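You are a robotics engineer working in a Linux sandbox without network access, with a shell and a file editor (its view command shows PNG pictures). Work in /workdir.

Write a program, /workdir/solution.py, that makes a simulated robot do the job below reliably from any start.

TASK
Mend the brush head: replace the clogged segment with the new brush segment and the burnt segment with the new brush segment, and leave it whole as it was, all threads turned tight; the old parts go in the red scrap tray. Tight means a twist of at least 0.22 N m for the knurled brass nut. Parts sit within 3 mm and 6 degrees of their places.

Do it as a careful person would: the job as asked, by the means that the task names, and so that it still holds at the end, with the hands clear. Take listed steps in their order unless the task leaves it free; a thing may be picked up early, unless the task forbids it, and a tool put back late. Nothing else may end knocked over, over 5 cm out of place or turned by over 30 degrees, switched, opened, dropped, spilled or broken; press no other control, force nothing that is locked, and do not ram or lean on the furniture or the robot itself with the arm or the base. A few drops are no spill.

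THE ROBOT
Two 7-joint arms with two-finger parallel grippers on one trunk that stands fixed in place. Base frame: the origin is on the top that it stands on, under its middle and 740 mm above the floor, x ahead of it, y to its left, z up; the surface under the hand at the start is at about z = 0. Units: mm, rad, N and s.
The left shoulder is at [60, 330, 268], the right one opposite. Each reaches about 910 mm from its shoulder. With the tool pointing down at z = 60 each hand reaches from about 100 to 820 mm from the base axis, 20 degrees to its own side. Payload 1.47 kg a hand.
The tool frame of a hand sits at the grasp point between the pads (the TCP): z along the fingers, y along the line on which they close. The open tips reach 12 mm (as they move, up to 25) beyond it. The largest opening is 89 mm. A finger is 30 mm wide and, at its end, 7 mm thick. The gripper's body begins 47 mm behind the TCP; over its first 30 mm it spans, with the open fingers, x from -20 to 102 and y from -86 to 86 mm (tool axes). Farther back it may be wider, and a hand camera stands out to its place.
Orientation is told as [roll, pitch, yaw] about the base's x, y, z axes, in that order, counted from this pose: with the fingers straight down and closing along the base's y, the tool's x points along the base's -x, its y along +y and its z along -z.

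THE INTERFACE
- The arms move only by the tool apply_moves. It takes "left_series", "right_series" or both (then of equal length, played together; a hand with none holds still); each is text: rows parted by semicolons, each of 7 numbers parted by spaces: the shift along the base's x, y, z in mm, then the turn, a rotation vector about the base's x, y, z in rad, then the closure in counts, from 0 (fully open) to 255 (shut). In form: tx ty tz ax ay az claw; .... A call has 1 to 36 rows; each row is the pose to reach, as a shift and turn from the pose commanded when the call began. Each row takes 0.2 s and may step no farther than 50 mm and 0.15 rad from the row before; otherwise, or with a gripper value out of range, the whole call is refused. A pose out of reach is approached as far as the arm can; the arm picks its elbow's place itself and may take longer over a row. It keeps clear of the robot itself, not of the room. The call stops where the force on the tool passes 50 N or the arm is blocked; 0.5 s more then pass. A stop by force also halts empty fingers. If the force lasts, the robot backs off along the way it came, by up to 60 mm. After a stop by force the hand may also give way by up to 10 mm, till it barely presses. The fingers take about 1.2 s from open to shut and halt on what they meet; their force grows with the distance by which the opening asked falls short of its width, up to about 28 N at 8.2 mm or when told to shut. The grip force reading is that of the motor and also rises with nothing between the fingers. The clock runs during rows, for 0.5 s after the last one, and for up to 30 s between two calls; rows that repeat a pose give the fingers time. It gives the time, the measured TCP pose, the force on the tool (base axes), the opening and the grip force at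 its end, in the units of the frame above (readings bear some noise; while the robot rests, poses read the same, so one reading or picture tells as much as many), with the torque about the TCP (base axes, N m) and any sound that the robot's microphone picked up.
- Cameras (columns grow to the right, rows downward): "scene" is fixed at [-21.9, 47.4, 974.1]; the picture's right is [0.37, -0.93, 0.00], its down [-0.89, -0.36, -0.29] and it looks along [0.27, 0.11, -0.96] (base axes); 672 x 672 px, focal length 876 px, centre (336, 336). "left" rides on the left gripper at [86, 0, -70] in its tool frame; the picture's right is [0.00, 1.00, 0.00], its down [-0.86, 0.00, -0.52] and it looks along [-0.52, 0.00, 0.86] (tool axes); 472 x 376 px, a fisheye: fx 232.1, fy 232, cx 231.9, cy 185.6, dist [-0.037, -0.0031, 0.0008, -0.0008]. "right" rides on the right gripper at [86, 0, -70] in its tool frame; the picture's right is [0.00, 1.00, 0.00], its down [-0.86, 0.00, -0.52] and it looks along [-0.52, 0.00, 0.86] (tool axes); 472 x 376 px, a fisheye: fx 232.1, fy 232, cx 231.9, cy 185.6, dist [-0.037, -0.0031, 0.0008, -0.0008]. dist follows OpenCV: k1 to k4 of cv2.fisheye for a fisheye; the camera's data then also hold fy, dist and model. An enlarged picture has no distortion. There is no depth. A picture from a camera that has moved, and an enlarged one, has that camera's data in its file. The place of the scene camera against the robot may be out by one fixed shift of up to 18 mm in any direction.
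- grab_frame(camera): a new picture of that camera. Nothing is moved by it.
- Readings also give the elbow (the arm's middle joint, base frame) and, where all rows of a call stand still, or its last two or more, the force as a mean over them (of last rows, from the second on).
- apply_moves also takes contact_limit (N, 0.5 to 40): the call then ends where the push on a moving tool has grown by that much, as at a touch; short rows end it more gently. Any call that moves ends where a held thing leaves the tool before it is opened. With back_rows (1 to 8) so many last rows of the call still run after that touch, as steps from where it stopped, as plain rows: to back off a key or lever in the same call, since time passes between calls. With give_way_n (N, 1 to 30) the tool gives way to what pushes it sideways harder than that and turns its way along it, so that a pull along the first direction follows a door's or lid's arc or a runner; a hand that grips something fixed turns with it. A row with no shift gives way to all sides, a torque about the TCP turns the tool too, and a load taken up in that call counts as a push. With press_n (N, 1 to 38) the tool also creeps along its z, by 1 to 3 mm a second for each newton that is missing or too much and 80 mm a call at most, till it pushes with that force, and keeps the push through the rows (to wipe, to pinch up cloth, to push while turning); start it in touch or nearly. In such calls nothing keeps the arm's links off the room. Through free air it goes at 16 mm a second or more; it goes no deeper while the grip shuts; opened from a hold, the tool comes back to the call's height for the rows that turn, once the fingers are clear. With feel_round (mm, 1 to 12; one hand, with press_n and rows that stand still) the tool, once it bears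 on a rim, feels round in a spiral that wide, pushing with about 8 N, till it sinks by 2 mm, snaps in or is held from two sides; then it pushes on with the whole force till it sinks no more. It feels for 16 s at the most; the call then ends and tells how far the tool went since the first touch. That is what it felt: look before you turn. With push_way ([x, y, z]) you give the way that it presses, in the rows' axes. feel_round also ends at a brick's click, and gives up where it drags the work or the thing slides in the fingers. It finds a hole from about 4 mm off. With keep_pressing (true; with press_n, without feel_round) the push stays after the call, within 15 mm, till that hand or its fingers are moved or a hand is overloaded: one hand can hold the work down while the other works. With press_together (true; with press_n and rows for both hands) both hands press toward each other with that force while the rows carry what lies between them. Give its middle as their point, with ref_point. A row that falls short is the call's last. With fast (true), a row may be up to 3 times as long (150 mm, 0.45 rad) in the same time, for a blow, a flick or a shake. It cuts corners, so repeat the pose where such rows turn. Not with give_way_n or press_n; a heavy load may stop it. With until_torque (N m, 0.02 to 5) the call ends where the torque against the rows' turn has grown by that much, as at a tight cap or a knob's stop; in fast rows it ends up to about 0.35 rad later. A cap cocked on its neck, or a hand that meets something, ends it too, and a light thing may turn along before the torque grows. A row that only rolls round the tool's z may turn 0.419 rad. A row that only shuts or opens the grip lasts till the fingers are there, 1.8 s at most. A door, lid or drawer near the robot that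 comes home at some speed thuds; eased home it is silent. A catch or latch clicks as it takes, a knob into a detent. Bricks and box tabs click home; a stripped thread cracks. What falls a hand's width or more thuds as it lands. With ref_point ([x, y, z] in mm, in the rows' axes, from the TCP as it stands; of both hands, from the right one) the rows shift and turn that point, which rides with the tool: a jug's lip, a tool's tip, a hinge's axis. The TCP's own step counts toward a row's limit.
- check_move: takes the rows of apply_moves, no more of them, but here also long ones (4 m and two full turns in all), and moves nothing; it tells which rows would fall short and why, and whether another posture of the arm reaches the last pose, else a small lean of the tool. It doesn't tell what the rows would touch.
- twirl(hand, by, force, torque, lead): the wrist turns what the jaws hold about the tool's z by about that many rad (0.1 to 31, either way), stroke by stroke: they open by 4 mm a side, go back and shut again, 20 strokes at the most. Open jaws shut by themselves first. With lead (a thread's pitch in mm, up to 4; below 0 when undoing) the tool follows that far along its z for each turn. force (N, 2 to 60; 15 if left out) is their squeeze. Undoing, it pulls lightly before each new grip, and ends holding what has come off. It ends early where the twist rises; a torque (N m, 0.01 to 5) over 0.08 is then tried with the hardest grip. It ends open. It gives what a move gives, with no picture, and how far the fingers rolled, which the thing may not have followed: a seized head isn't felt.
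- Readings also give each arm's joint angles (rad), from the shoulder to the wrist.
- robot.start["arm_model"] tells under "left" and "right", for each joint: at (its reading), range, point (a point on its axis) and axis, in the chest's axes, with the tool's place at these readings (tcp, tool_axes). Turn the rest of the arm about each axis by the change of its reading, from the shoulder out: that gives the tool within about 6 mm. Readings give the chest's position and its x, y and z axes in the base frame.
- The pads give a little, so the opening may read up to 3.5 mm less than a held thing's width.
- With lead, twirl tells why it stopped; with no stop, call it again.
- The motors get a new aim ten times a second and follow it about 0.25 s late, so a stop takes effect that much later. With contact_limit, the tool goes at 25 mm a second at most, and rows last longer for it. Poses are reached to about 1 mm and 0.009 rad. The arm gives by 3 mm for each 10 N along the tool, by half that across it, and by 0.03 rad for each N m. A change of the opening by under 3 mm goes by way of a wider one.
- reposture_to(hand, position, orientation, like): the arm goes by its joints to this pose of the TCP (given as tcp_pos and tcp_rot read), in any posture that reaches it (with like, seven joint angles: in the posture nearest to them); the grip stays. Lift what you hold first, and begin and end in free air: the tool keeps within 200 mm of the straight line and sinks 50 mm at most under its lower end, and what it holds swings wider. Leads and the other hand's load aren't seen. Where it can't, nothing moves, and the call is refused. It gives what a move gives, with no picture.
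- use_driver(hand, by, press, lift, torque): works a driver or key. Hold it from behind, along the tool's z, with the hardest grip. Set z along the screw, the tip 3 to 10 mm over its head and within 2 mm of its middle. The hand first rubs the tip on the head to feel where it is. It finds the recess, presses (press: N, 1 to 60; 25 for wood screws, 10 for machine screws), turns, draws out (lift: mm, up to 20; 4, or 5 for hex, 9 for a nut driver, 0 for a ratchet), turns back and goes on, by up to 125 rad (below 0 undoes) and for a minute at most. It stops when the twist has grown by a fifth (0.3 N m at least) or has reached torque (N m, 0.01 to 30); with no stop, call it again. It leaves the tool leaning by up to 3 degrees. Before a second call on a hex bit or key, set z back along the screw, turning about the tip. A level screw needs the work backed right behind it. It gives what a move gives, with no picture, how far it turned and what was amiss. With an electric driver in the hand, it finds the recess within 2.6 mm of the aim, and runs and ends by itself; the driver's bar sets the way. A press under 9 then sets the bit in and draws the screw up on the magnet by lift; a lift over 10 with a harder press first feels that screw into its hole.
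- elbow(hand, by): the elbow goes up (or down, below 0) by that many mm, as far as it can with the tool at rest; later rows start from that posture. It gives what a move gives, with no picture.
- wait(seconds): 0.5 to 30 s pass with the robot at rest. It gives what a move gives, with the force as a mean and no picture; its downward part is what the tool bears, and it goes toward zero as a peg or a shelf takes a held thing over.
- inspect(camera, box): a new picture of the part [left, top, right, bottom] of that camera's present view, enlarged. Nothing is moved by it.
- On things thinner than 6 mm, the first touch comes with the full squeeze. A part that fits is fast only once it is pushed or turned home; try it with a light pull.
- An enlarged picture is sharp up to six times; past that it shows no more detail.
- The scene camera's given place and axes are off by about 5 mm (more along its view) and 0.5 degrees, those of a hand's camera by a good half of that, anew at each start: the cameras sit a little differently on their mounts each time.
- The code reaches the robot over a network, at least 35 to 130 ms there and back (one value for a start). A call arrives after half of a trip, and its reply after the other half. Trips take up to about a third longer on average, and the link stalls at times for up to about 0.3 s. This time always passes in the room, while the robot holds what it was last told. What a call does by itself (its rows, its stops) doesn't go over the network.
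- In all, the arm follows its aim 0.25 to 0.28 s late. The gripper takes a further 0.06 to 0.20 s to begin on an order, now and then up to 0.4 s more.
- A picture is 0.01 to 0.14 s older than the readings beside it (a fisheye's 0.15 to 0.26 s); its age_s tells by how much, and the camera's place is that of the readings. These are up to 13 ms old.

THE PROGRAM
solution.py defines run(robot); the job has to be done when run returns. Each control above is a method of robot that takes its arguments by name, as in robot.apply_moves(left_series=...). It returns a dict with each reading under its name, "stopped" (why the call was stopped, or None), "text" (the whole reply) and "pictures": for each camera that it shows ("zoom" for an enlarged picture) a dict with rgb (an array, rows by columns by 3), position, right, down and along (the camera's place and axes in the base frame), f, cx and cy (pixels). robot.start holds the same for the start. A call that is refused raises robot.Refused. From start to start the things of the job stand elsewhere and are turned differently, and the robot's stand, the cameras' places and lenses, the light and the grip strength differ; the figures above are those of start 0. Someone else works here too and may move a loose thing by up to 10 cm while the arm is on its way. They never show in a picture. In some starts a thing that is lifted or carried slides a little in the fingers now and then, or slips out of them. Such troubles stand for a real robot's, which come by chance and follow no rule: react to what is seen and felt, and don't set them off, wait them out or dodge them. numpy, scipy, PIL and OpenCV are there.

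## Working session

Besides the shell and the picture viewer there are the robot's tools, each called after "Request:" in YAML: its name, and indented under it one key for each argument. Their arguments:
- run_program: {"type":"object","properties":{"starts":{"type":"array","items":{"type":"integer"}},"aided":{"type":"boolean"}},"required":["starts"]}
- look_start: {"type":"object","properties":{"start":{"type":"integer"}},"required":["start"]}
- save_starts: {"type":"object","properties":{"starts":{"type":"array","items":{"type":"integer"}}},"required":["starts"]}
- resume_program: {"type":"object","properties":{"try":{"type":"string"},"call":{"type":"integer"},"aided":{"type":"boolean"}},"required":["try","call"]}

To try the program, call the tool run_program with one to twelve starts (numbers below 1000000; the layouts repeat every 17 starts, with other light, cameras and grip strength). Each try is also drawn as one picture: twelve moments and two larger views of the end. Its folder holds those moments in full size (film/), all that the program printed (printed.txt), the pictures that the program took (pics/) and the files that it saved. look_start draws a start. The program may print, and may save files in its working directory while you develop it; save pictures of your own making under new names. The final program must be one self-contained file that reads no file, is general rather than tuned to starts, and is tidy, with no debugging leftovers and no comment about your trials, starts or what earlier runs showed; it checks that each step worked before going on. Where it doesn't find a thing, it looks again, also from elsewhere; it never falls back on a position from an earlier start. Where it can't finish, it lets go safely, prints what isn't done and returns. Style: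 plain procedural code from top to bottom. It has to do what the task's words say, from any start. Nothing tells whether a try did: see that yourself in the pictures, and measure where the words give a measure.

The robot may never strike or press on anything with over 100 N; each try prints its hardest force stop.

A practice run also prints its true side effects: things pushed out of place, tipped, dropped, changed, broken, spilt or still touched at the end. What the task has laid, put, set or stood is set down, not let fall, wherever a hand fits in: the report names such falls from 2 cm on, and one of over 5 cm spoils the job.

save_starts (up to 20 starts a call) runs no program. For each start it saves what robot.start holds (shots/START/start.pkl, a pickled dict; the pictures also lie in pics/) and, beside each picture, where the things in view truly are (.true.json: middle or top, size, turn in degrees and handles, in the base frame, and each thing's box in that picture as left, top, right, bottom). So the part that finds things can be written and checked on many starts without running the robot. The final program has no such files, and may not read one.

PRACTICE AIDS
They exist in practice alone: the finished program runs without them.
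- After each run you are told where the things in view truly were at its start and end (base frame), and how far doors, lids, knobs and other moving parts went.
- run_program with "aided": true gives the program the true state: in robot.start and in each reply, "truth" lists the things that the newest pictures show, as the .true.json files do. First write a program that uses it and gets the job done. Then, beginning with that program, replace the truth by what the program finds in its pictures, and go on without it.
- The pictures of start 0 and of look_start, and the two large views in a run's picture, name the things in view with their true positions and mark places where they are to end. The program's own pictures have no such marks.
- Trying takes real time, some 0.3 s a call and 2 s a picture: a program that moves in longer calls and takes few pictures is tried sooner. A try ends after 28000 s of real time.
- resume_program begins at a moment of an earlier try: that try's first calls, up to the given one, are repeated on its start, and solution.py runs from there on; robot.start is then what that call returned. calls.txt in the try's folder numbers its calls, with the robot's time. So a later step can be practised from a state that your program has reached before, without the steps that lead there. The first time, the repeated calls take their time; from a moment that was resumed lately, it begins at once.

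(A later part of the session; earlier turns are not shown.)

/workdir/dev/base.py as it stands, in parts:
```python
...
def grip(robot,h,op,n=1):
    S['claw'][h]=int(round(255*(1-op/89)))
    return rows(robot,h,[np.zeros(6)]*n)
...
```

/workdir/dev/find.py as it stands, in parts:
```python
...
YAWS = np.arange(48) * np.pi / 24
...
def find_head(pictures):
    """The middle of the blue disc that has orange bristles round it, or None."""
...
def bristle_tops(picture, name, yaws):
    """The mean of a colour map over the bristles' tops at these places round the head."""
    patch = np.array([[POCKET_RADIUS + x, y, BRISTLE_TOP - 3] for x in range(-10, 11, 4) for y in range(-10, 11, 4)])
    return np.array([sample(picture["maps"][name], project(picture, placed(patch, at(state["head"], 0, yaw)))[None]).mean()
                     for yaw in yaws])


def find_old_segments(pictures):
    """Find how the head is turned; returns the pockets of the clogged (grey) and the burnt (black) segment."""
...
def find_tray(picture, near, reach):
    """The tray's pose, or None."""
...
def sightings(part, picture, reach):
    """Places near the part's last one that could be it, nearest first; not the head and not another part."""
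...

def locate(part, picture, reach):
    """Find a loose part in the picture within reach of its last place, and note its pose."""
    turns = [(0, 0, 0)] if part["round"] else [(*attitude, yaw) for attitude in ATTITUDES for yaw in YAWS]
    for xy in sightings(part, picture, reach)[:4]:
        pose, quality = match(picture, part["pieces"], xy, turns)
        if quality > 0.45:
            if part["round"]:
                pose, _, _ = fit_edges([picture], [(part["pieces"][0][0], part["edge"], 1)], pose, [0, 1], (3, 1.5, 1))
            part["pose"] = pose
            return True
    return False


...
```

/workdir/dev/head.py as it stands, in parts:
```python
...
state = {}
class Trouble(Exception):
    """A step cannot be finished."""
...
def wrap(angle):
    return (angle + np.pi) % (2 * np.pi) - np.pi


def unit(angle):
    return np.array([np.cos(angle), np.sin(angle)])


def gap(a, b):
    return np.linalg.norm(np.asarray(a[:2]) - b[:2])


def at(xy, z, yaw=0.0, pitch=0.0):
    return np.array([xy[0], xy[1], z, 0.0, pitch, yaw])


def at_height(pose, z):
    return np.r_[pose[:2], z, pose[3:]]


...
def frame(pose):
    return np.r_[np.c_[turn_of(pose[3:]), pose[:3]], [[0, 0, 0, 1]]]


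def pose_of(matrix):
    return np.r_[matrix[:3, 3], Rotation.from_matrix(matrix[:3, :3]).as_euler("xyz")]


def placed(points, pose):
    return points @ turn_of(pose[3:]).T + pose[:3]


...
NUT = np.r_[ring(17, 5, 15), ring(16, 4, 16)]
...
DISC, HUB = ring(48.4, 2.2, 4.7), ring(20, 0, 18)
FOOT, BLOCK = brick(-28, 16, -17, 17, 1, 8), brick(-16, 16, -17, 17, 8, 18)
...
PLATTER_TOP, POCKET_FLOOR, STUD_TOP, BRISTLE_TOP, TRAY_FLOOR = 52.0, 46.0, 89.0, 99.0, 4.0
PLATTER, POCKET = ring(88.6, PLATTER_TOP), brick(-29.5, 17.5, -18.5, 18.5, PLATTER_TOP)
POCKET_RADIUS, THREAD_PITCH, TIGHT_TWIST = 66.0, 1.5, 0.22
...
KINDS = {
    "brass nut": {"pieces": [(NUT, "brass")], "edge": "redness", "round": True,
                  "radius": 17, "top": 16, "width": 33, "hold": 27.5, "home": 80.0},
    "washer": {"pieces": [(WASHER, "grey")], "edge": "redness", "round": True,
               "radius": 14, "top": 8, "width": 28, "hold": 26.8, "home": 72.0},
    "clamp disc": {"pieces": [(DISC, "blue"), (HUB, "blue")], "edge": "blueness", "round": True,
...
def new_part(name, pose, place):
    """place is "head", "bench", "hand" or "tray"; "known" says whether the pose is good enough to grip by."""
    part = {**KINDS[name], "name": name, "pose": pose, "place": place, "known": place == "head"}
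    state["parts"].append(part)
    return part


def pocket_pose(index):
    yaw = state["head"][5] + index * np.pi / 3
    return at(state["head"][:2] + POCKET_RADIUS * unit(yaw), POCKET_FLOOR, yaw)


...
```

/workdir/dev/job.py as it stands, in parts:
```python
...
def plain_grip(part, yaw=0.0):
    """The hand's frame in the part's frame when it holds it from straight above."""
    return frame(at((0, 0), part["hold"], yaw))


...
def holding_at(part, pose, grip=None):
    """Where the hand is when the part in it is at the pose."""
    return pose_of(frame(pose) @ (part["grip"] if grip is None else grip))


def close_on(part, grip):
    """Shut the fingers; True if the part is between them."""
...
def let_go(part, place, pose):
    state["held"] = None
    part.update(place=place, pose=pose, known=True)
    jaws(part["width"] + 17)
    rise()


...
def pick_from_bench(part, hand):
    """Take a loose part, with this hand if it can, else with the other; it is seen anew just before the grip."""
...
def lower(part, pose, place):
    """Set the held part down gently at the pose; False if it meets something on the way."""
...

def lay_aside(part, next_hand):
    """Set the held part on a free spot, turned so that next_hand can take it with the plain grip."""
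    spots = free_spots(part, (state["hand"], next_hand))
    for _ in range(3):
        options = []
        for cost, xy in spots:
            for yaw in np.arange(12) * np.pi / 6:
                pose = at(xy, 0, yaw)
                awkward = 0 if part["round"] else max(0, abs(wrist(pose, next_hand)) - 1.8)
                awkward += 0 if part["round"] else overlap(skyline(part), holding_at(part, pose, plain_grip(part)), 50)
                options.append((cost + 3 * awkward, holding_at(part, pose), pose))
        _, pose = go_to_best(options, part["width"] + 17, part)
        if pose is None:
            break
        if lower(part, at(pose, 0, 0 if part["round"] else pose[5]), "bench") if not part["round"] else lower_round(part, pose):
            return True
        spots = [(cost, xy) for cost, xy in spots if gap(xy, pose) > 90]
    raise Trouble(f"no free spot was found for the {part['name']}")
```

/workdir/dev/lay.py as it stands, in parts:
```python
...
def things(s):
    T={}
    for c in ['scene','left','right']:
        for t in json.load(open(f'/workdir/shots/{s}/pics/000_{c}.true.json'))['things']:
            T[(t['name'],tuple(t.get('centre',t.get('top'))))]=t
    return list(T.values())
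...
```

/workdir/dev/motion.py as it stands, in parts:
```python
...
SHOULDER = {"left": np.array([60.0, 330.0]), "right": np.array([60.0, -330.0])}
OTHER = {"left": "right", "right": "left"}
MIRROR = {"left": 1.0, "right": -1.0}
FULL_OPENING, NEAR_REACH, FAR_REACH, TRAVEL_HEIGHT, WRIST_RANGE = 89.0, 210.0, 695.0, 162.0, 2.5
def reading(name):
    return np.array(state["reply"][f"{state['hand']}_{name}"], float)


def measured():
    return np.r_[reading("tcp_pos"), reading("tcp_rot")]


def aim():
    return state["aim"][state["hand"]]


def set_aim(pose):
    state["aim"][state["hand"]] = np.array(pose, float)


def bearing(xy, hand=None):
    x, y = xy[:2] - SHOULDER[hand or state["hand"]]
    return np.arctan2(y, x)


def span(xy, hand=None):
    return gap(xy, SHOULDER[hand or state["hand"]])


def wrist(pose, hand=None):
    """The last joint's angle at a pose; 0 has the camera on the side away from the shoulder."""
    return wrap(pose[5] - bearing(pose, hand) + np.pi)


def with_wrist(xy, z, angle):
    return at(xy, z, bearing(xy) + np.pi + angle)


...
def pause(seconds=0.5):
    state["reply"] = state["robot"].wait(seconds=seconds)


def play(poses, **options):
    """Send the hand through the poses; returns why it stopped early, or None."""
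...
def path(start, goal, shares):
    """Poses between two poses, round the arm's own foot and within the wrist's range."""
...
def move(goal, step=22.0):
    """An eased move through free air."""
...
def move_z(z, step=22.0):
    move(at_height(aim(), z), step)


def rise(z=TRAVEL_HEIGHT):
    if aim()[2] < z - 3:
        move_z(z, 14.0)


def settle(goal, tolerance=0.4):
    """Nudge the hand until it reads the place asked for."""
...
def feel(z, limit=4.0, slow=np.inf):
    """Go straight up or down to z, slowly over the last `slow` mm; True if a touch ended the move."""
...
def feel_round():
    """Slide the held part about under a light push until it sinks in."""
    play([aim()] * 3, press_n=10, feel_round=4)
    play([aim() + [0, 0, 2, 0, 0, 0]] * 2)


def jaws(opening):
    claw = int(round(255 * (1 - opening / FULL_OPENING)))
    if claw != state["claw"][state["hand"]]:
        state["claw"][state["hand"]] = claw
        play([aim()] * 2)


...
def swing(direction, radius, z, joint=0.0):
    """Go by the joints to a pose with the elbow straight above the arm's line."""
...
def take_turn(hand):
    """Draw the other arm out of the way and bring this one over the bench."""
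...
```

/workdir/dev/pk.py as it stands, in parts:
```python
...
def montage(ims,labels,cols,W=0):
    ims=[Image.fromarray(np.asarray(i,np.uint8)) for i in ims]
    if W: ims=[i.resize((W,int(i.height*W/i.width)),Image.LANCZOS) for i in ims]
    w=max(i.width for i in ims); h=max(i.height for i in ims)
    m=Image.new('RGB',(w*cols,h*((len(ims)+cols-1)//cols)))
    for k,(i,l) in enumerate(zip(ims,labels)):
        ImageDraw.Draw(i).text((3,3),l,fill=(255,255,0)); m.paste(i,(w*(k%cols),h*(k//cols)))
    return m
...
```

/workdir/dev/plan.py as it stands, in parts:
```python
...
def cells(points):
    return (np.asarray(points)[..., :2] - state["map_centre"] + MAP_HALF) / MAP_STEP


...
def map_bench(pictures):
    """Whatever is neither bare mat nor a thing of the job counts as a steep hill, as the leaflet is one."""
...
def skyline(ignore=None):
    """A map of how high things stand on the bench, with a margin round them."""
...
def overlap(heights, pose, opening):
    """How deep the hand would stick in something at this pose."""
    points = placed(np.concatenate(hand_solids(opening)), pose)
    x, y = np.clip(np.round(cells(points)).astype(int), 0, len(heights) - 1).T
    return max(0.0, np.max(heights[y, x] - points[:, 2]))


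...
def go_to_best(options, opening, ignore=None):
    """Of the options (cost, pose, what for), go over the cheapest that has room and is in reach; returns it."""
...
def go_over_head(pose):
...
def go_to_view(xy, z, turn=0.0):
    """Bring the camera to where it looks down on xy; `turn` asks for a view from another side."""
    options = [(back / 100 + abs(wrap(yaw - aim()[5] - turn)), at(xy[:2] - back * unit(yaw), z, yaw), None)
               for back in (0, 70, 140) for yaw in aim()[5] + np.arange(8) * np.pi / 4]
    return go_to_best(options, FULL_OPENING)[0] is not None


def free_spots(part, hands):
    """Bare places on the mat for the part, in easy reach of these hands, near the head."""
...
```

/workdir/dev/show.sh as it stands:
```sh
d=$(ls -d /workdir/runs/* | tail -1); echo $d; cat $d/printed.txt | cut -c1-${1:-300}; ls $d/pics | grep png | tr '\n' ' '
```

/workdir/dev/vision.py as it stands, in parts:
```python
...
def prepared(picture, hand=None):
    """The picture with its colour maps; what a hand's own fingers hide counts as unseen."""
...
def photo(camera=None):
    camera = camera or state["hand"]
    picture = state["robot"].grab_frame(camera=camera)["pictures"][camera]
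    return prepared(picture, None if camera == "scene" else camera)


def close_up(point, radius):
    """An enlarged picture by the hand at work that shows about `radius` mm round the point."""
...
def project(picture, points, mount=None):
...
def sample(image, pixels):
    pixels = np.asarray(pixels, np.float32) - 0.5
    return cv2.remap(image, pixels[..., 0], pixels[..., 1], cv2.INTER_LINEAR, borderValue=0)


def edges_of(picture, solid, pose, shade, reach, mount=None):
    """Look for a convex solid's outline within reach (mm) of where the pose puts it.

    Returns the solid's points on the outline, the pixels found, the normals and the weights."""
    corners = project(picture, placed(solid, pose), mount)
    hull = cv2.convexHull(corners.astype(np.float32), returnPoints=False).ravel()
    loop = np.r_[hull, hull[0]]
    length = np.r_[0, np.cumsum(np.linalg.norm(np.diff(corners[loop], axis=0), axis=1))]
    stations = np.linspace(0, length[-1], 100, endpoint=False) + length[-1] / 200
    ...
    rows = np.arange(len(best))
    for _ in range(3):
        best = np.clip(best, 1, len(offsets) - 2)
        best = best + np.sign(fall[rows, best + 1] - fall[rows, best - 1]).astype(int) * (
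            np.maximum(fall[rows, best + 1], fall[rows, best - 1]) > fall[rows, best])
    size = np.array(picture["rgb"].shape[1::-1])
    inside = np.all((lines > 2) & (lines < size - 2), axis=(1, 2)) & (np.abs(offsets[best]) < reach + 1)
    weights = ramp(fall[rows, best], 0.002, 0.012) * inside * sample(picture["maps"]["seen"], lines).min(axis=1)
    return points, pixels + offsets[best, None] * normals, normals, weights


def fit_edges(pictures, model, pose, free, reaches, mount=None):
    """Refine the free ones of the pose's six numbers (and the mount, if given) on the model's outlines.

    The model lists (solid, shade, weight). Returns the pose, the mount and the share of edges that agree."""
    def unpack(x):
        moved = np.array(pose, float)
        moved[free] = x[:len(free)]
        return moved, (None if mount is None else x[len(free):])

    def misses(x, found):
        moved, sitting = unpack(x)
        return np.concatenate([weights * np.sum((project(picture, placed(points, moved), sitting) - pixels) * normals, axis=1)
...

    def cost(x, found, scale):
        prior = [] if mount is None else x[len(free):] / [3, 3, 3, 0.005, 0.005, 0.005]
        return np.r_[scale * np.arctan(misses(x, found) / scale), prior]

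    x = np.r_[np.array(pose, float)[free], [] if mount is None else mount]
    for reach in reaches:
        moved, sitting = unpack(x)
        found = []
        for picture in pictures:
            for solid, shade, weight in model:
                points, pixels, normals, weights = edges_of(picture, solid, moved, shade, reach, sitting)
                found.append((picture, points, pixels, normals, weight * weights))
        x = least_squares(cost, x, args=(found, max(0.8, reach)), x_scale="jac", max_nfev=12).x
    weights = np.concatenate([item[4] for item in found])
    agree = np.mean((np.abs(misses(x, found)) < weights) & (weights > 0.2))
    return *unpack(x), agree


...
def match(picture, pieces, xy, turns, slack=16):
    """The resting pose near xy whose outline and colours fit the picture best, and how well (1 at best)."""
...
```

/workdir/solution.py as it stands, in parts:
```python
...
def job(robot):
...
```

```bash
cd /workdir && python3 - <<'EOF'
s=open('dev/job.py').read()
s=s[:s.index('def lay_aside')]
s=s.replace('''    part.update(place=place, pose=pose, known=True)
''','''    part.update(place=place, pose=at(pose, pose[2]) if part["round"] else pose, known=True)
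''')
s+='''def lay_aside(part, next_hand):
    """Set the held part on a free spot, turned so that next_hand can take it with the plain grip."""
    spots, heights = free_spots(part, (state["hand"], next_hand)), skyline(part)
    for _ in range(3):
        options = []
        for cost, xy in spots:
            for yaw in np.arange(12) * np.pi / 6:
                pose = at(xy, 0, yaw)
                again = holding_at(part, pose, plain_grip(part))
                awkward = max(0, abs(wrist(again, next_hand)) - 1.8) + overlap(heights, again, 50)
                options.append((cost + 3 * awkward * (not part["round"]), holding_at(part, pose), pose))
        _, pose = go_to_best(options, part["width"] + 17, part)
        if pose is None:
            break
        if lower(part, pose, "bench"):
            return True
        spots = [(cost, xy) for cost, xy in spots if gap(xy, pose) > 90]
    raise Trouble(f"no free spot was found for the {part['name']}")


def follow_tray():
    """Look at the tray again and note where it and what lies in it are now; True if it has stayed put."""
    before = state["tray"]
    pose = find_tray(photo(), before, 220)
    for turn in (0.0, np.pi):
        if pose is None and go_to_view(before, 380, turn):
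            pose = find_tray(photo(), before, 300)
    if pose is None:
        raise Trouble("the scrap tray was not found again")
    pose[5] = before[5] + wrap(2 * (pose[5] - before[5])) / 2
    state["tray"] = pose
    for part in state["parts"]:
        if part["place"] == "tray":
            part["pose"] = pose_of(frame(pose) @ np.linalg.inv(frame(before)) @ frame(part["pose"]))
    return gap(pose, before) < 12 and abs(pose[5] - before[5]) < 0.15


def in_tray(part):
    x, y = (np.linalg.inv(frame(state["tray"])) @ np.r_[part["pose"][:3], 1])[:2]
    return abs(x) < 72 and abs(y) < 52


def scrap(part):
    """Set the held part in the tray; if this hand cannot reach there, lay it aside for the other."""
    for _ in range(4):
        options = []
        for x, y, yaw in [(x, y, k * np.pi / 2) for x in (-36, 36) for y in (-12, 0, 12) for k in range(4)]:
            local = frame(at((x, y) + 6 * unit(yaw), TRAY_FLOOR, yaw))
            pose = pose_of(frame(state["tray"]) @ local)
            crowded = sum(max(0, 58 - gap(pose, other["pose"])) for other in state["parts"] if other["place"] == "tray")
            options.append((abs(y) / 20 + crowded, holding_at(part, pose), local))
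        _, local = go_to_best(options, part["width"] + 17, part)
        if local is None:
            return lay_aside(part, OTHER[state["hand"]])
        if follow_tray() and aim()[2] < 300:
            pose = pose_of(frame(state["tray"]) @ local)
            move(at_height(holding_at(part, pose), TRAVEL_HEIGHT))
            if lower(part, pose, "tray"):
                picture = photo()
                if find_tray(picture, state["tray"], 60) is None or not locate(part, picture, 40) or not in_tray(part):
                    part.update(place="bench", known=False)
                return True
    raise Trouble(f"the {part['name']} could not be set in the tray")


# ---------------------------------------------------------------- work on the head
def seat_segment(part, pocket):
    """Set the held segment in the pocket; False if it had to be laid aside for a new grip."""
    if state["hand"] == state["main"] and np.allclose(part["grip"], plain_grip(part)):
        # It first stands with its toe on the platter: that tells how high it sits in the fingers, a picture the rest.
        rest = at(pocket[:2] - 8 * unit(pocket[5]), PLATTER_TOP, pocket[5])
        go_over_head(holding_at(part, rest))
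        for _ in range(3):
            move(holding_at(part, rest) + [0, 0, 18, 0, 0, 0])
            feel(PLATTER_TOP + part["hold"] - 5, 3.0)
            touch = measured()
            picture = close_up(rest[:3] - [*20 * unit(pocket[5]), 0], 40)
            foot, _, agree = fit_edges([picture], [(FOOT, "darkness", "dark")], rest, [0, 1], (8, 4, 2, 1))
            if agree < 0.15 or touch[2] > PLATTER_TOP + part["hold"] + 14:
                break
            goal = at(touch[:2] + pocket[:2] - foot[:2], touch[2] + 3, pocket[5])
            move_z(goal[2])
            move(goal)
            settle(goal, 0.3)
            feel(touch[2] - 10, 8.0)
            if measured()[2] > touch[2] - 4.5:
                feel_round()
                feel(touch[2] - 10, 8.0)
            if measured()[2] < touch[2] - 4.5:
                let_go(part, "head", pocket)
                return True
            move_z(touch[2] + 18)
    lay_aside(part, state["main"])
    return False


def centre_over_stud(part, z, angle):
    """Hold the round part over the stud, by where a picture shows it in the fingers; returns the hand's pose for z."""
    pose = at(state["head"], z, with_wrist(state["head"], 0, angle)[5] - pose_of(part["grip"])[5])
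    go_over_head(holding_at(part, pose))
    height = BRISTLE_TOP + 12 + part["hold"]
    move_z(height)
    if part["name"] != "washer":
        solid, colour = part["pieces"][0]
        guess = pose_of(frame(measured()) @ np.linalg.inv(part["grip"]))
        picture = close_up(guess, part["radius"] + 22)
        seen, _, agree = fit_edges([picture], [(solid, part["edge"], colour)], guess, [0, 1, 2], (7, 4, 2, 1))
        if agree > 0.3:
            part["grip"] = np.linalg.inv(frame(seen)) @ frame(measured())
    goal = holding_at(part, pose)
    move(at_height(goal, height))
    settle(at_height(goal, height), 0.3)
    return goal


def put_on_stud(part):
    """Slide the disc or the washer down the stud; False if it had to be laid aside for a new grip."""
    if state["hand"] == state["main"]:
        goal = centre_over_stud(part, part["home"], 0.0)
        for _ in range(4):
            feel(goal[2] - 4, 5.0)
            if measured()[2] < goal[2] + (9 if part["name"] == "washer" else 3.5):
                let_go(part, "head", at(state["head"], part["home"]))
                return True
            feel_round()
    lay_aside(part, state["main"])
    return False


def roll(angle, step, **options):
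    """Turn the hand about the stud, rising or sinking with the thread; positive undoes."""
    start, count = aim(), int(abs(angle) / step) + 1
    change = np.array([0, 0, THREAD_PITCH / (2 * np.pi), 0, 0, 1]) * angle
    return play([start + change * (k + 1) / count for k in range(count)], **options)


def regrip_nut(nut, angle):
    """Open, wind the wrist to the angle and grip the nut on the stud again."""
    state["held"] = None
    jaws(nut["width"] + 11)
    goal = with_wrist(state["head"], nut["pose"][2] + nut["hold"], angle)
    play(path(aim(), goal, np.arange(1, 15) / 14))
    settle(goal, 0.6)
    if not close_on(nut, plain_grip(nut)):
        raise Trouble("the nut is not between the fingers")
    nut["place"] = "head"


def turn_nut(nut, angle, step, limit):
    """One stroke; returns why it stopped early, or None."""
    before = wrist(aim())
    stop = roll(angle, step, until_torque=limit)
    nut["pose"][2] += (wrist(aim()) - before) * THREAD_PITCH / (2 * np.pi)
    return stop


def comes_free():
    """Pull lightly at the held nut."""
    z = aim()[2]
    if feel(z + 5, 6.0):
        move_z(z)
        return False
    return True


def undo_nut(nut):
    go_over_head(with_wrist(state["head"], nut["pose"][2] + nut["hold"], -WRIST_RANGE))
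    jaws(nut["width"] + 11)
    move_z(BRISTLE_TOP + 30)
    if feel(nut["pose"][2] + nut["hold"], 6.0):
        raise Trouble("the fingers met something on their way down to the nut")
    for _ in range(14):
        regrip_nut(nut, -WRIST_RANGE)
        turn_nut(nut, 2 * WRIST_RANGE, 0.38, 0.45)
        if nut["pose"][2] > STUD_TOP - 2 and comes_free():
            nut.update(place="hand", grip=plain_grip(nut))
            return
        nut["pose"][2] = min(nut["pose"][2], STUD_TOP + 1)
    raise Trouble("the nut does not come off")


def start_nut(nut):
    """Turn the held nut onto the thread's first turn; False if it had to be laid aside for a new grip."""
    if state["hand"] == state["main"]:
        for attempt in range(3):
            goal = centre_over_stud(nut, STUD_TOP, WRIST_RANGE)
            feel(goal[2] - 5, 4.0)
            if attempt or measured()[2] > goal[2] + 3:
                feel_round()
                feel(goal[2] - 5, 4.0)
            move_z(aim()[2] - 1)
            nut["pose"] = at(state["head"], STUD_TOP)
            turn_nut(nut, -2 * WRIST_RANGE, 0.25, 0.2)
            if not comes_free():
                state["held"], nut["place"] = None, "head"
                return True
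    lay_aside(nut, state["main"])
    return False


def twist():
    """The twist that the fingers put on the nut, as the middle one of several readings."""
    readings = []
    for _ in range(5):
        pause()
        readings.append(reading("wrist_torque")[2])
    return np.median(readings)


def tighten_nut(nut):
    """Run the nut down, then turn on in small steps until the twist is well past what is asked."""
    best = 0.0
    for _ in range(16):
        regrip_nut(nut, WRIST_RANGE)
        if turn_nut(nut, -2 * WRIST_RANGE, 0.25, 0.15):
            for _ in range(30):
                if reading("wrist_torque")[2] > 1.2 * TIGHT_TWIST:
                    best = max(best, twist())
                if best > 1.6 * TIGHT_TWIST or wrist(aim()) < -WRIST_RANGE - 0.2:
                    break
                play([aim() - [0, 0, 0, 0, 0, 0.05]] * 2)
            slipping = wrist(aim()) > -WRIST_RANGE - 0.2 and best > 1.15 * TIGHT_TWIST
            if best > 1.6 * TIGHT_TWIST or slipping:
                let_go(nut, "head", at(state["head"], nut["home"]))
                return best
        nut["pose"][2] = max(nut["pose"][2], nut["home"])
    raise Trouble("the nut does not turn tight")


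def look_at_head(angle=0.0, z=175):
    go_over_head(with_wrist(state["head"], z, angle))
    return close_up(np.r_[state["head"][:2], 60], 125)


def measure_pockets():
    """With the disc off, the pockets' rims show exactly how the head is turned."""
    model = [(placed(POCKET, at(POCKET_RADIUS * unit(a), 0, a)), "darkness", "dark") for a in np.arange(6) * np.pi / 3]
    for angle in (0.0, 1.5, -1.5):
        pose, _, agree = fit_edges([look_at_head(angle)], model, state["head"], [0, 1, 5], (4, 2, 1.5, 1))
        if agree > 0.2 and gap(pose, state["head"]) < 2:
            state["head"][5] = pose[5]
            return
    raise Trouble("the pockets' rims could not be made out")


def check_segments():
    picture = look_at_head()
    if min(bristle_tops(picture, "orange", state["head"][5] + np.arange(6) * np.pi / 3)) < 0.4:
        raise Trouble("not every pocket holds a good segment")


def check_seated(part):
    solid, colour = part["pieces"][0]
    home = at(state["head"], part["home"])
    for angle in (wrist(aim()), 0.8, -0.8):
        seen, _, agree = fit_edges([look_at_head(angle)], [(solid, part["edge"], colour)], home, [2], (4, 2, 1))
        if agree > 0.3 and abs(seen[2] - home[2]) < 2.5:
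            return
    raise Trouble(f"the {part['name']} does not sit at its height")


# ---------------------------------------------------------------- the job
def deliver(part, put, hand=None):
    """Pick the part up wherever it is and call put(part), until that tells of success; go after it if it slips."""
    for _ in range(7):
        try:
            if part["place"] == "head":
                if state["hand"] != state["main"]:
                    take_turn(state["main"])
                (undo_nut if part["name"] == "brass nut" else pick_from_head)(part)
            else:
                pick_from_bench(part, hand or state["main"])
            if put(part):
                return
        except Dropped as trouble:
            print(trouble)
            state["held"] = None
            part.update(place="bench", known=False, pose=at(measured(), 0))
            pause(1.0)
            jaws(part["width"] + 17)
    raise Trouble(f"the {part['name']} did not get to its place")


def put_by(part):
    return lay_aside(part, state["main"])


def find_bench():
    """Find the head roughly, and choose the hand that has all of it in easy reach."""
    place = find_head([prepared(picture, None if name == "scene" else name)
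                       for name, picture in state["robot"].start["pictures"].items()])
    for joint in (2.4, 1.2, -1.2):
        if place is None:
            for state["hand"] in SHOULDER:
                rise(400)
                swing(bearing(measured()), 240, 540, MIRROR[state["hand"]] * joint)
            place = find_head([photo(camera) for camera in ("scene", "left", "right")])
    if place is None:
        raise Trouble("the brush head was not found")
    state["head"] = at(place, 0)
    state["main"] = min(SHOULDER, key=lambda hand: abs(span(place, hand) - 440) + 500 * (span(place, hand) < 275)
                        + 60 * (hand == "right"))


def survey():
    """Measure the head, and with it how the camera sits on the hand; find the tray, the spares and free room.

    Returns the pockets of the old segments and the spare segments."""
    take_turn(state["main"])
    wide = [photo()]
    move(with_wrist(aim(), 420, np.pi / 2))
    wide.append(photo())
    place = find_head(wide)
    if place is None:
        raise Trouble("the brush head is not seen from above")
    state["head"] = at(place, 0)
    model = [(PLATTER, "brightness", "grey"), (DISC + [0, 0, 54], "blueness", "blue"), (NUT + [0, 0, 80], "redness", "brass")]
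    state["head"], _, _ = fit_edges(wide, model[:1], state["head"], [0, 1], (16, 8, 4))
    state["tray"], state["hills"], state["map_centre"] = None, None, None
    close = [look_at_head(angle, 165) for angle in (2.1, 0.0, -2.1)]
    state["head"], state["mount"][state["main"]], agree = fit_edges(close, model, state["head"], [0, 1], (10, 6, 3, 1.5, 1), np.zeros(6))
    if agree < 0.3:
        raise Trouble("the head's outline could not be made out")
    pockets = find_old_segments(wide[:2])
    spares = []
    for side in (0.0, 0.45, -0.45, None):
        for picture in wide:
            if state["tray"] is None:
                state["tray"] = find_tray(picture, state["head"], 480)
            for xy in sightings({**KINDS["new segment"], "pose": state["head"]}, picture, 480):
                pose, quality = match(picture, KINDS["new segment"]["pieces"], xy, [(0, 0, yaw) for yaw in YAWS])
                if quality > 0.35 and all(gap(pose, spare["pose"]) > 30 for spare in spares):
                    spares.append(new_part("new segment", pose, "bench"))
        if state["tray"] is not None and len(spares) >= 2:
            map_bench(wide)
            return pockets, spares
        if side is not None:
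            rise(420)
            for angle in (-np.pi / 2, np.pi / 2):
                move(with_wrist(SHOULDER[state["hand"]] + 330 * unit(bearing(state["head"]) + side), 500, angle))
                wide.append(photo())
    raise Trouble("the scrap tray was not found" if state["tray"] is None else "two spare segments were not found")


def mend(to_do):
    find_bench()
    pockets, spares = survey()
    nut, washer, disc = (new_part(name, at(state["head"], KINDS[name]["home"]), "head")
                         for name in ("brass nut", "washer", "clamp disc"))
    for part in (nut, washer, disc):
        deliver(part, put_by)
    measure_pockets()
    to_do.pop(0)

    old = []
    for name, index in zip(("clogged segment", "burnt segment"), pockets):
        pocket = pocket_pose(index)
        old.append(new_part(name, pocket, "head"))
        deliver(old[-1], scrap)
        spare = min((part for part in spares if part["place"] == "bench"), key=lambda part: gap(part["pose"], pocket))
        deliver(spare, lambda part: seat_segment(part, pocket))
        to_do.pop(0)
    check_segments()

    deliver(disc, put_on_stud)
    check_seated(disc)
    deliver(washer, put_on_stud)
    deliver(nut, start_nut)
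    print(f"The nut is tight, with a twist of {tighten_nut(nut):.2f} N m.")
    check_seated(nut)
    to_do.pop(0)

    for part in old * 3:
        if part["place"] != "tray":
            deliver(part, scrap, min(SHOULDER, key=lambda hand: abs(span(state["tray"], hand) - 430)))
    if any(part["place"] != "tray" for part in old):
        raise Trouble("an old segment is not in the tray")
    to_do.pop(0)


def stand_back():
    """Set down whatever is still in the hand, and lift the hand clear."""
    part = state["held"]
    try:
        if part and part["place"] == "hand":
            lay_aside(part, state["hand"])
    except (Trouble, state["robot"].Refused):
        feel(part["hold"] - 5) if state["held"] else None
    state["held"] = None
    try:
        jaws(max(50, min(FULL_OPENING, float(reading("opening")) + 12)))
        rise(300)
    except (Trouble, state["robot"].Refused) as trouble:
        print(f"The hand could not be lifted clear: {trouble}")


def run(robot):
    state.update(robot=robot, reply=robot.start, hand="left", held=None, parts=[], aim={},
                 claw={hand: 0 for hand in SHOULDER}, mount={hand: np.zeros(6) for hand in SHOULDER})
    for state["hand"] in SHOULDER:
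        set_aim(measured())
    to_do = ["take off nut, washer and clamp disc", "replace the clogged segment", "replace the burnt segment",
             "put disc, washer and nut back and turn the nut tight", "put the old segments in the scrap tray"]
    try:
        mend(to_do)
    except (Trouble, robot.Refused) as trouble:
        print(f"Stopped: {trouble}. Not done: {'; '.join(to_do)}.")
    stand_back()
'''
open('dev/job.py','w').write(s)
s=open('dev/vision.py').read()
s=s.replace("def edges_of(picture, solid, pose, shade, reach, mount=None):","def edges_of(picture, solid, shade, colour, pose, reach, mount=None):")
s=s.replace('''    return points, pixels + offsets[best, None] * normals, normals, weights
''','''    pixels = pixels + offsets[best, None] * normals
    return points, pixels, normals, weights * sample(picture["maps"][colour], (pixels - 3.5 * normals)[None])[0]
''')
s=s.replace("The model lists (solid, shade, weight).","The model lists (solid, shade, colour).")
s=s.replace('''        found = []
        for picture in pictures:
            for solid, shade, weight in model:
                points, pixels, normals, weights = edges_of(picture, solid, moved, shade, reach, sitting)
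                found.append((picture, points, pixels, normals, weight * weights))
''','''        found = [(picture, *edges_of(picture, *piece, moved, reach, sitting)) for picture in pictures for piece in model]
''')
open('dev/vision.py','w').write(s)
s=open('dev/find.py').read()
s=s.replace('''[(part["pieces"][0][0], part["edge"], 1)]''','''outline_of(part)''')
s=s.replace('''def locate(''','''def outline_of(part):
    solid, colour = part["pieces"][0]
    return [(solid, part["edge"], colour)]


def locate(''')
open('dev/find.py','w').write(s)
s=open('dev/job.py').read()
s=s.replace('''        solid, colour = part["pieces"][0]
        guess''','''        guess''').replace('''    solid, colour = part["pieces"][0]
    home''','''    home''').replace('[(solid, part["edge"], colour)]','outline_of(part)')
s=s.replace('''state["tray"], state["hills"], state["map_centre"] = None, None, None''','''state["tray"] = None''')
open('dev/job.py','w').write(s)
EOF
cat > dev/build.sh <<'EOF'
#!/bin/sh
# build.sh [extra files]: joins the pieces into solution.py
cd /workdir/dev && cat head.py motion.py vision.py find.py plan.py job.py > /workdir/dev/clean.py && cat clean.py "$@" > /workdir/solution.py && python3 -m py_compile /workdir/solution.py && rm -rf /workdir/__pycache__
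EOF
chmod +x dev/build.sh; dev/build.sh; wc -l solution.py
cat > dev/off.py <<'EOF'
import sys,glob,pickle,time
sys.path.insert(0,'/workdir/dev')
from pk import montage
exec(open('/workdir/dev/clean.py').read())
state.update(mount={'left':np.zeros(6),'right':np.zeros(6)},parts=[],held=None)
np.set_printoptions(precision=2,suppress=True,linewidth=160)
R='/workdir/runs/'
def load(f):
    d=pickle.load(open(f,'rb')); h=d['hand'] if d['pic']['rgb'].shape[0]!=672 else None
    state['reply']={f'{h}_tcp_pos':d['pose'][:3],f'{h}_tcp_rot':d['pose'][3:],f'{h}_opening':d['op']}
    if 'mount' in d: state['mount']=d['mount']
    if d.get('head') is not None: state['head']=d['head']
    p=prepared(d['pic'],h); p.update(tcp=d['pose'],truth=d.get('truth') or [],file=f,op=d['op']); return p
def L(run,n): return load(glob.glob(R+f'{run}/s{n:03d}*')[0])
def tr(p,name): return [t for t in p['truth'] if name in t['name'] and 'centre' in t]
def draw(p,model,pose,S=2,mount=None,found=True):
    im=cv2.resize(p['rgb'],None,fx=S,fy=S,interpolation=cv2.INTER_CUBIC)
    for piece in model:
        c=cv2.convexHull(project(p,placed(piece[0],pose),mount).astype(np.float32))
        cv2.polylines(im,[np.round((c*S-.5)*16).astype(np.int32)],True,(0,255,255),1,cv2.LINE_AA,4)
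        if found and len(piece)==3:
            pts,pix,n,w=edges_of(p,*piece,pose,1.5,mount)
            for a,b in zip(pix,w):
                if b>0.2: cv2.circle(im,tuple(np.round(a*S-.5).astype(int)),1,(255,0,255),-1)
    return im
def classes(p):
    m=p['maps']; col=dict(mat=(0,120,0),red=(255,0,0),orange=(255,130,0),brass=(255,255,0),blue=(0,0,255),dark=(60,60,60))
    im=sum(m[k][...,None]*np.array(v) for k,v in col.items())+(m['grey']-m['dark'])[...,None]*220
    return np.clip(im,0,255).astype(np.uint8)
EOF
cat > /tmp/t.py <<'EOF'
exec(open('/workdir/dev/off.py').read())
from lay import things
for s in range(17):
    st=pickle.load(open(f'/workdir/shots/{s}/start.pkl','rb')); state['reply']=st
    C=[t for t in things(s) if 'nut' in t['name']][0]['centre'][:2]
    P=[prepared(p,None if n=='scene' else n) for n,p in st['pictures'].items()]
    o=[find_head([p]) for p in P]+[find_head(P)]
    print(s,*[None if a is None else (a-C).round() for a in o])
model=[(PLATTER,"brightness","grey"),(DISC+[0,0,54],"blueness","blue"),(NUT+[0,0,80],"redness","brass")]
for r in ['016_start6','017_start2','017_start12','017_start15']:
    P=[load(f) for f in sorted(glob.glob(R+f'{r}/s*_head.pkl'))][:3]; state['parts']=[]
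    n=tr(P[0],'nut')[0]; C=np.array(n['centre'][:2])
    pose,m,a=fit_edges(P,model,at(C+[3,-3],0),[0,1],[10,6,3,1.5,1],np.zeros(6)); state['mount'][P[0]['hand']]=m; state['head']=pose
    print(r,pose[:2]-C,m[:3],np.degrees(m[3:]),round(a,2))
    W=[load(f) for f in sorted(glob.glob(R+f'{r}/s*_survey.pkl'))]
    if not W: continue
    h=find_head(W); print(' head',h-C,fit_edges(W,model[:1],at(h,0),[0,1],(16,8,4))[0][:2]-C)
    k=find_old_segments(W); print(' pockets',np.degrees([wrap(pocket_pose(i)[5]-np.radians(n['yaw'])) for i in k]),[bristle_tops(W[0],m,state['head'][5]+np.arange(6)*np.pi/3) for m in('orange','value')])
    for p in W:
        t=find_tray(p,state['head'],480); print(' tray',t,[(x['centre'],x['yaw']) for x in tr(p,'tray')])
        if t is not None: state['tray']=t
        for xy in sightings({**KINDS["new segment"],"pose":state["head"]},p,480):
            pose,q=match(p,KINDS["new segment"]["pieces"],xy,[(0,0,y) for y in YAWS]); print('  spare',pose,round(q,2)); 
            if p is W[0]: new_part('new segment',pose,'bench')
    map_bench(W); H=skyline(); im=cv2.applyColorMap(np.clip(H*2+40*(H>0),0,255).astype(np.uint8),cv2.COLORMAP_JET)[...,::-1].copy()
    for c,xy in free_spots({**KINDS['clamp disc']},(P[0]['hand'],)): cv2.circle(im,tuple(cells(xy).astype(int)),2,(255,255,255),-1)
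    state.setdefault('ims',[]).append(im[::-1])
montage(state['ims'],['']*3,3,560).save('/tmp/a.png')
EOF
python3 /tmp/t.py
```

```text
1225 solution.py
0 [-3.  0.] None [-2. -3.] [-3.  0.]
1 [3. 7.] [0. 2.] [2. 1.] [3. 7.]
2 [  1. -16.] [-1.  2.] [-1. -5.] [  1. -16.]
3 [7. 7.] [-6.  6.] [-1.  2.] [7. 7.]
4 [6. 4.] [2. 3.] [ 0. -6.] [6. 4.]
5 [ 6. -2.] [2. 3.] [-0.  1.] [-0.  1.]
6 [3. 2.] [1. 7.] [ 5. -4.] [3. 2.]
7 [ 7. -2.] [-3. -2.] [-2.  0.] [ 7. -2.]
8 [ 10. -12.] [-3. -0.] [-3.  2.] [ 10. -12.]
9 [10.  9.] [-4.  2.] [-4. -7.] [10.  9.]
10 [19. 11.] [1. 1.] [ 3. -5.] [1. 1.]
11 [ 3. -3.] [2. 6.] [-0.  0.] [ 3. -3.]
12 [6. 9.] [-1.  2.] [-2. -3.] [6. 9.]
13 [ 7. 11.] [-3.  9.] [-2. -2.] [ 7. 11.]
14 [ 8. 13.] [1. 8.] [5. 2.] [ 8. 13.]
15 [-1.  8.] [ 3. -3.] [-3. -2.] [ 3. -3.]
16 [ 4. -1.] [-2.  2.] [-1.  1.] [ 4. -1.]
016_start6 [0.77 0.11] [-4.08  1.45 -4.2 ] [ 0.07 -0.1   0.11] 0.52
017_start2 [-0.29 -0.69] [-0.74  0.68 -1.9 ] [ 0.21 -0.41  0.01] 0.53
 head [1. 1.] [-0.51 -0.28]
 pockets [   0.37 -119.63] [array([1.  , 0.98, 0.  , 0.98, 0.  , 1.  ], dtype=float32), array([94.61, 82.38, 17.49, 73.38, 59.03, 94.99], dtype=float32)]
 tray [514.29 246.89   0.     0.     0.     2.3 ] [([517.0, 247.0, 18.0], -49.0)]
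  spare [290.82 -79.15   0.     0.     0.     4.19] 0.63
  spare [ 344.21 -193.88    0.      0.      0.      4.19] 0.64
  spare [ 344.86 -192.84    0.      0.      0.      1.05] 0.71
 tray [516.17 245.68   0.     0.     0.     2.3 ] [([517.0, 247.0, 18.0], -49.0)]
017_start12 [0.34 0.02] [ 0.02  0.12 -4.73] [ 0.02 -0.14 -0.01] 0.5
 head [ 0. -1.] [ 0.43 -0.15]
 pockets [   0.46 -119.54] [array([1.  , 1.  , 0.83, 0.  , 1.  , 0.  ], dtype=float32), array([112.84, 118.63,  76.99,  22.45,  89.  ,  66.62], dtype=float32)]
 tray None []
  spare [ 219.69 -113.82    0.      0.      0.      2.23] 0.64
  spare [ 419.03 -276.11    0.      0.      0.      1.57] 0.51
 tray [224.    36.36   0.     0.     0.     2.36] []
017_start15 [-0.2   0.14] [-1.57  2.78 -0.86] [0.5  0.21 0.01] 0.52
 head [0.33 1.56] [-1.18 -0.23]
 pockets [  -0.58 -120.58] [array([0.93, 1.  , 0.  , 0.81, 0.  , 0.99], dtype=float32), array([106.31, 108.32,  28.09,  90.39,  63.71, 107.2 ], dtype=float32)]
 tray [281.66 469.22   0.     0.     0.     1.57] []
  spare [119.92 206.81   0.     0.     0.     1.7 ] 0.62
  spare [147.69 120.77   0.     0.     0.     3.01] 0.64
  spare [ 525.84 -188.16    0.      0.      0.      5.89] 0.12
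  spare [ 526.23 -188.24    0.      0.      0.      2.62] 0.18
 tray [285.59 469.99   0.     0.     0.     1.57] []
  spare [261.82 345.71   0.     0.     0.     1.57] 0.71
```

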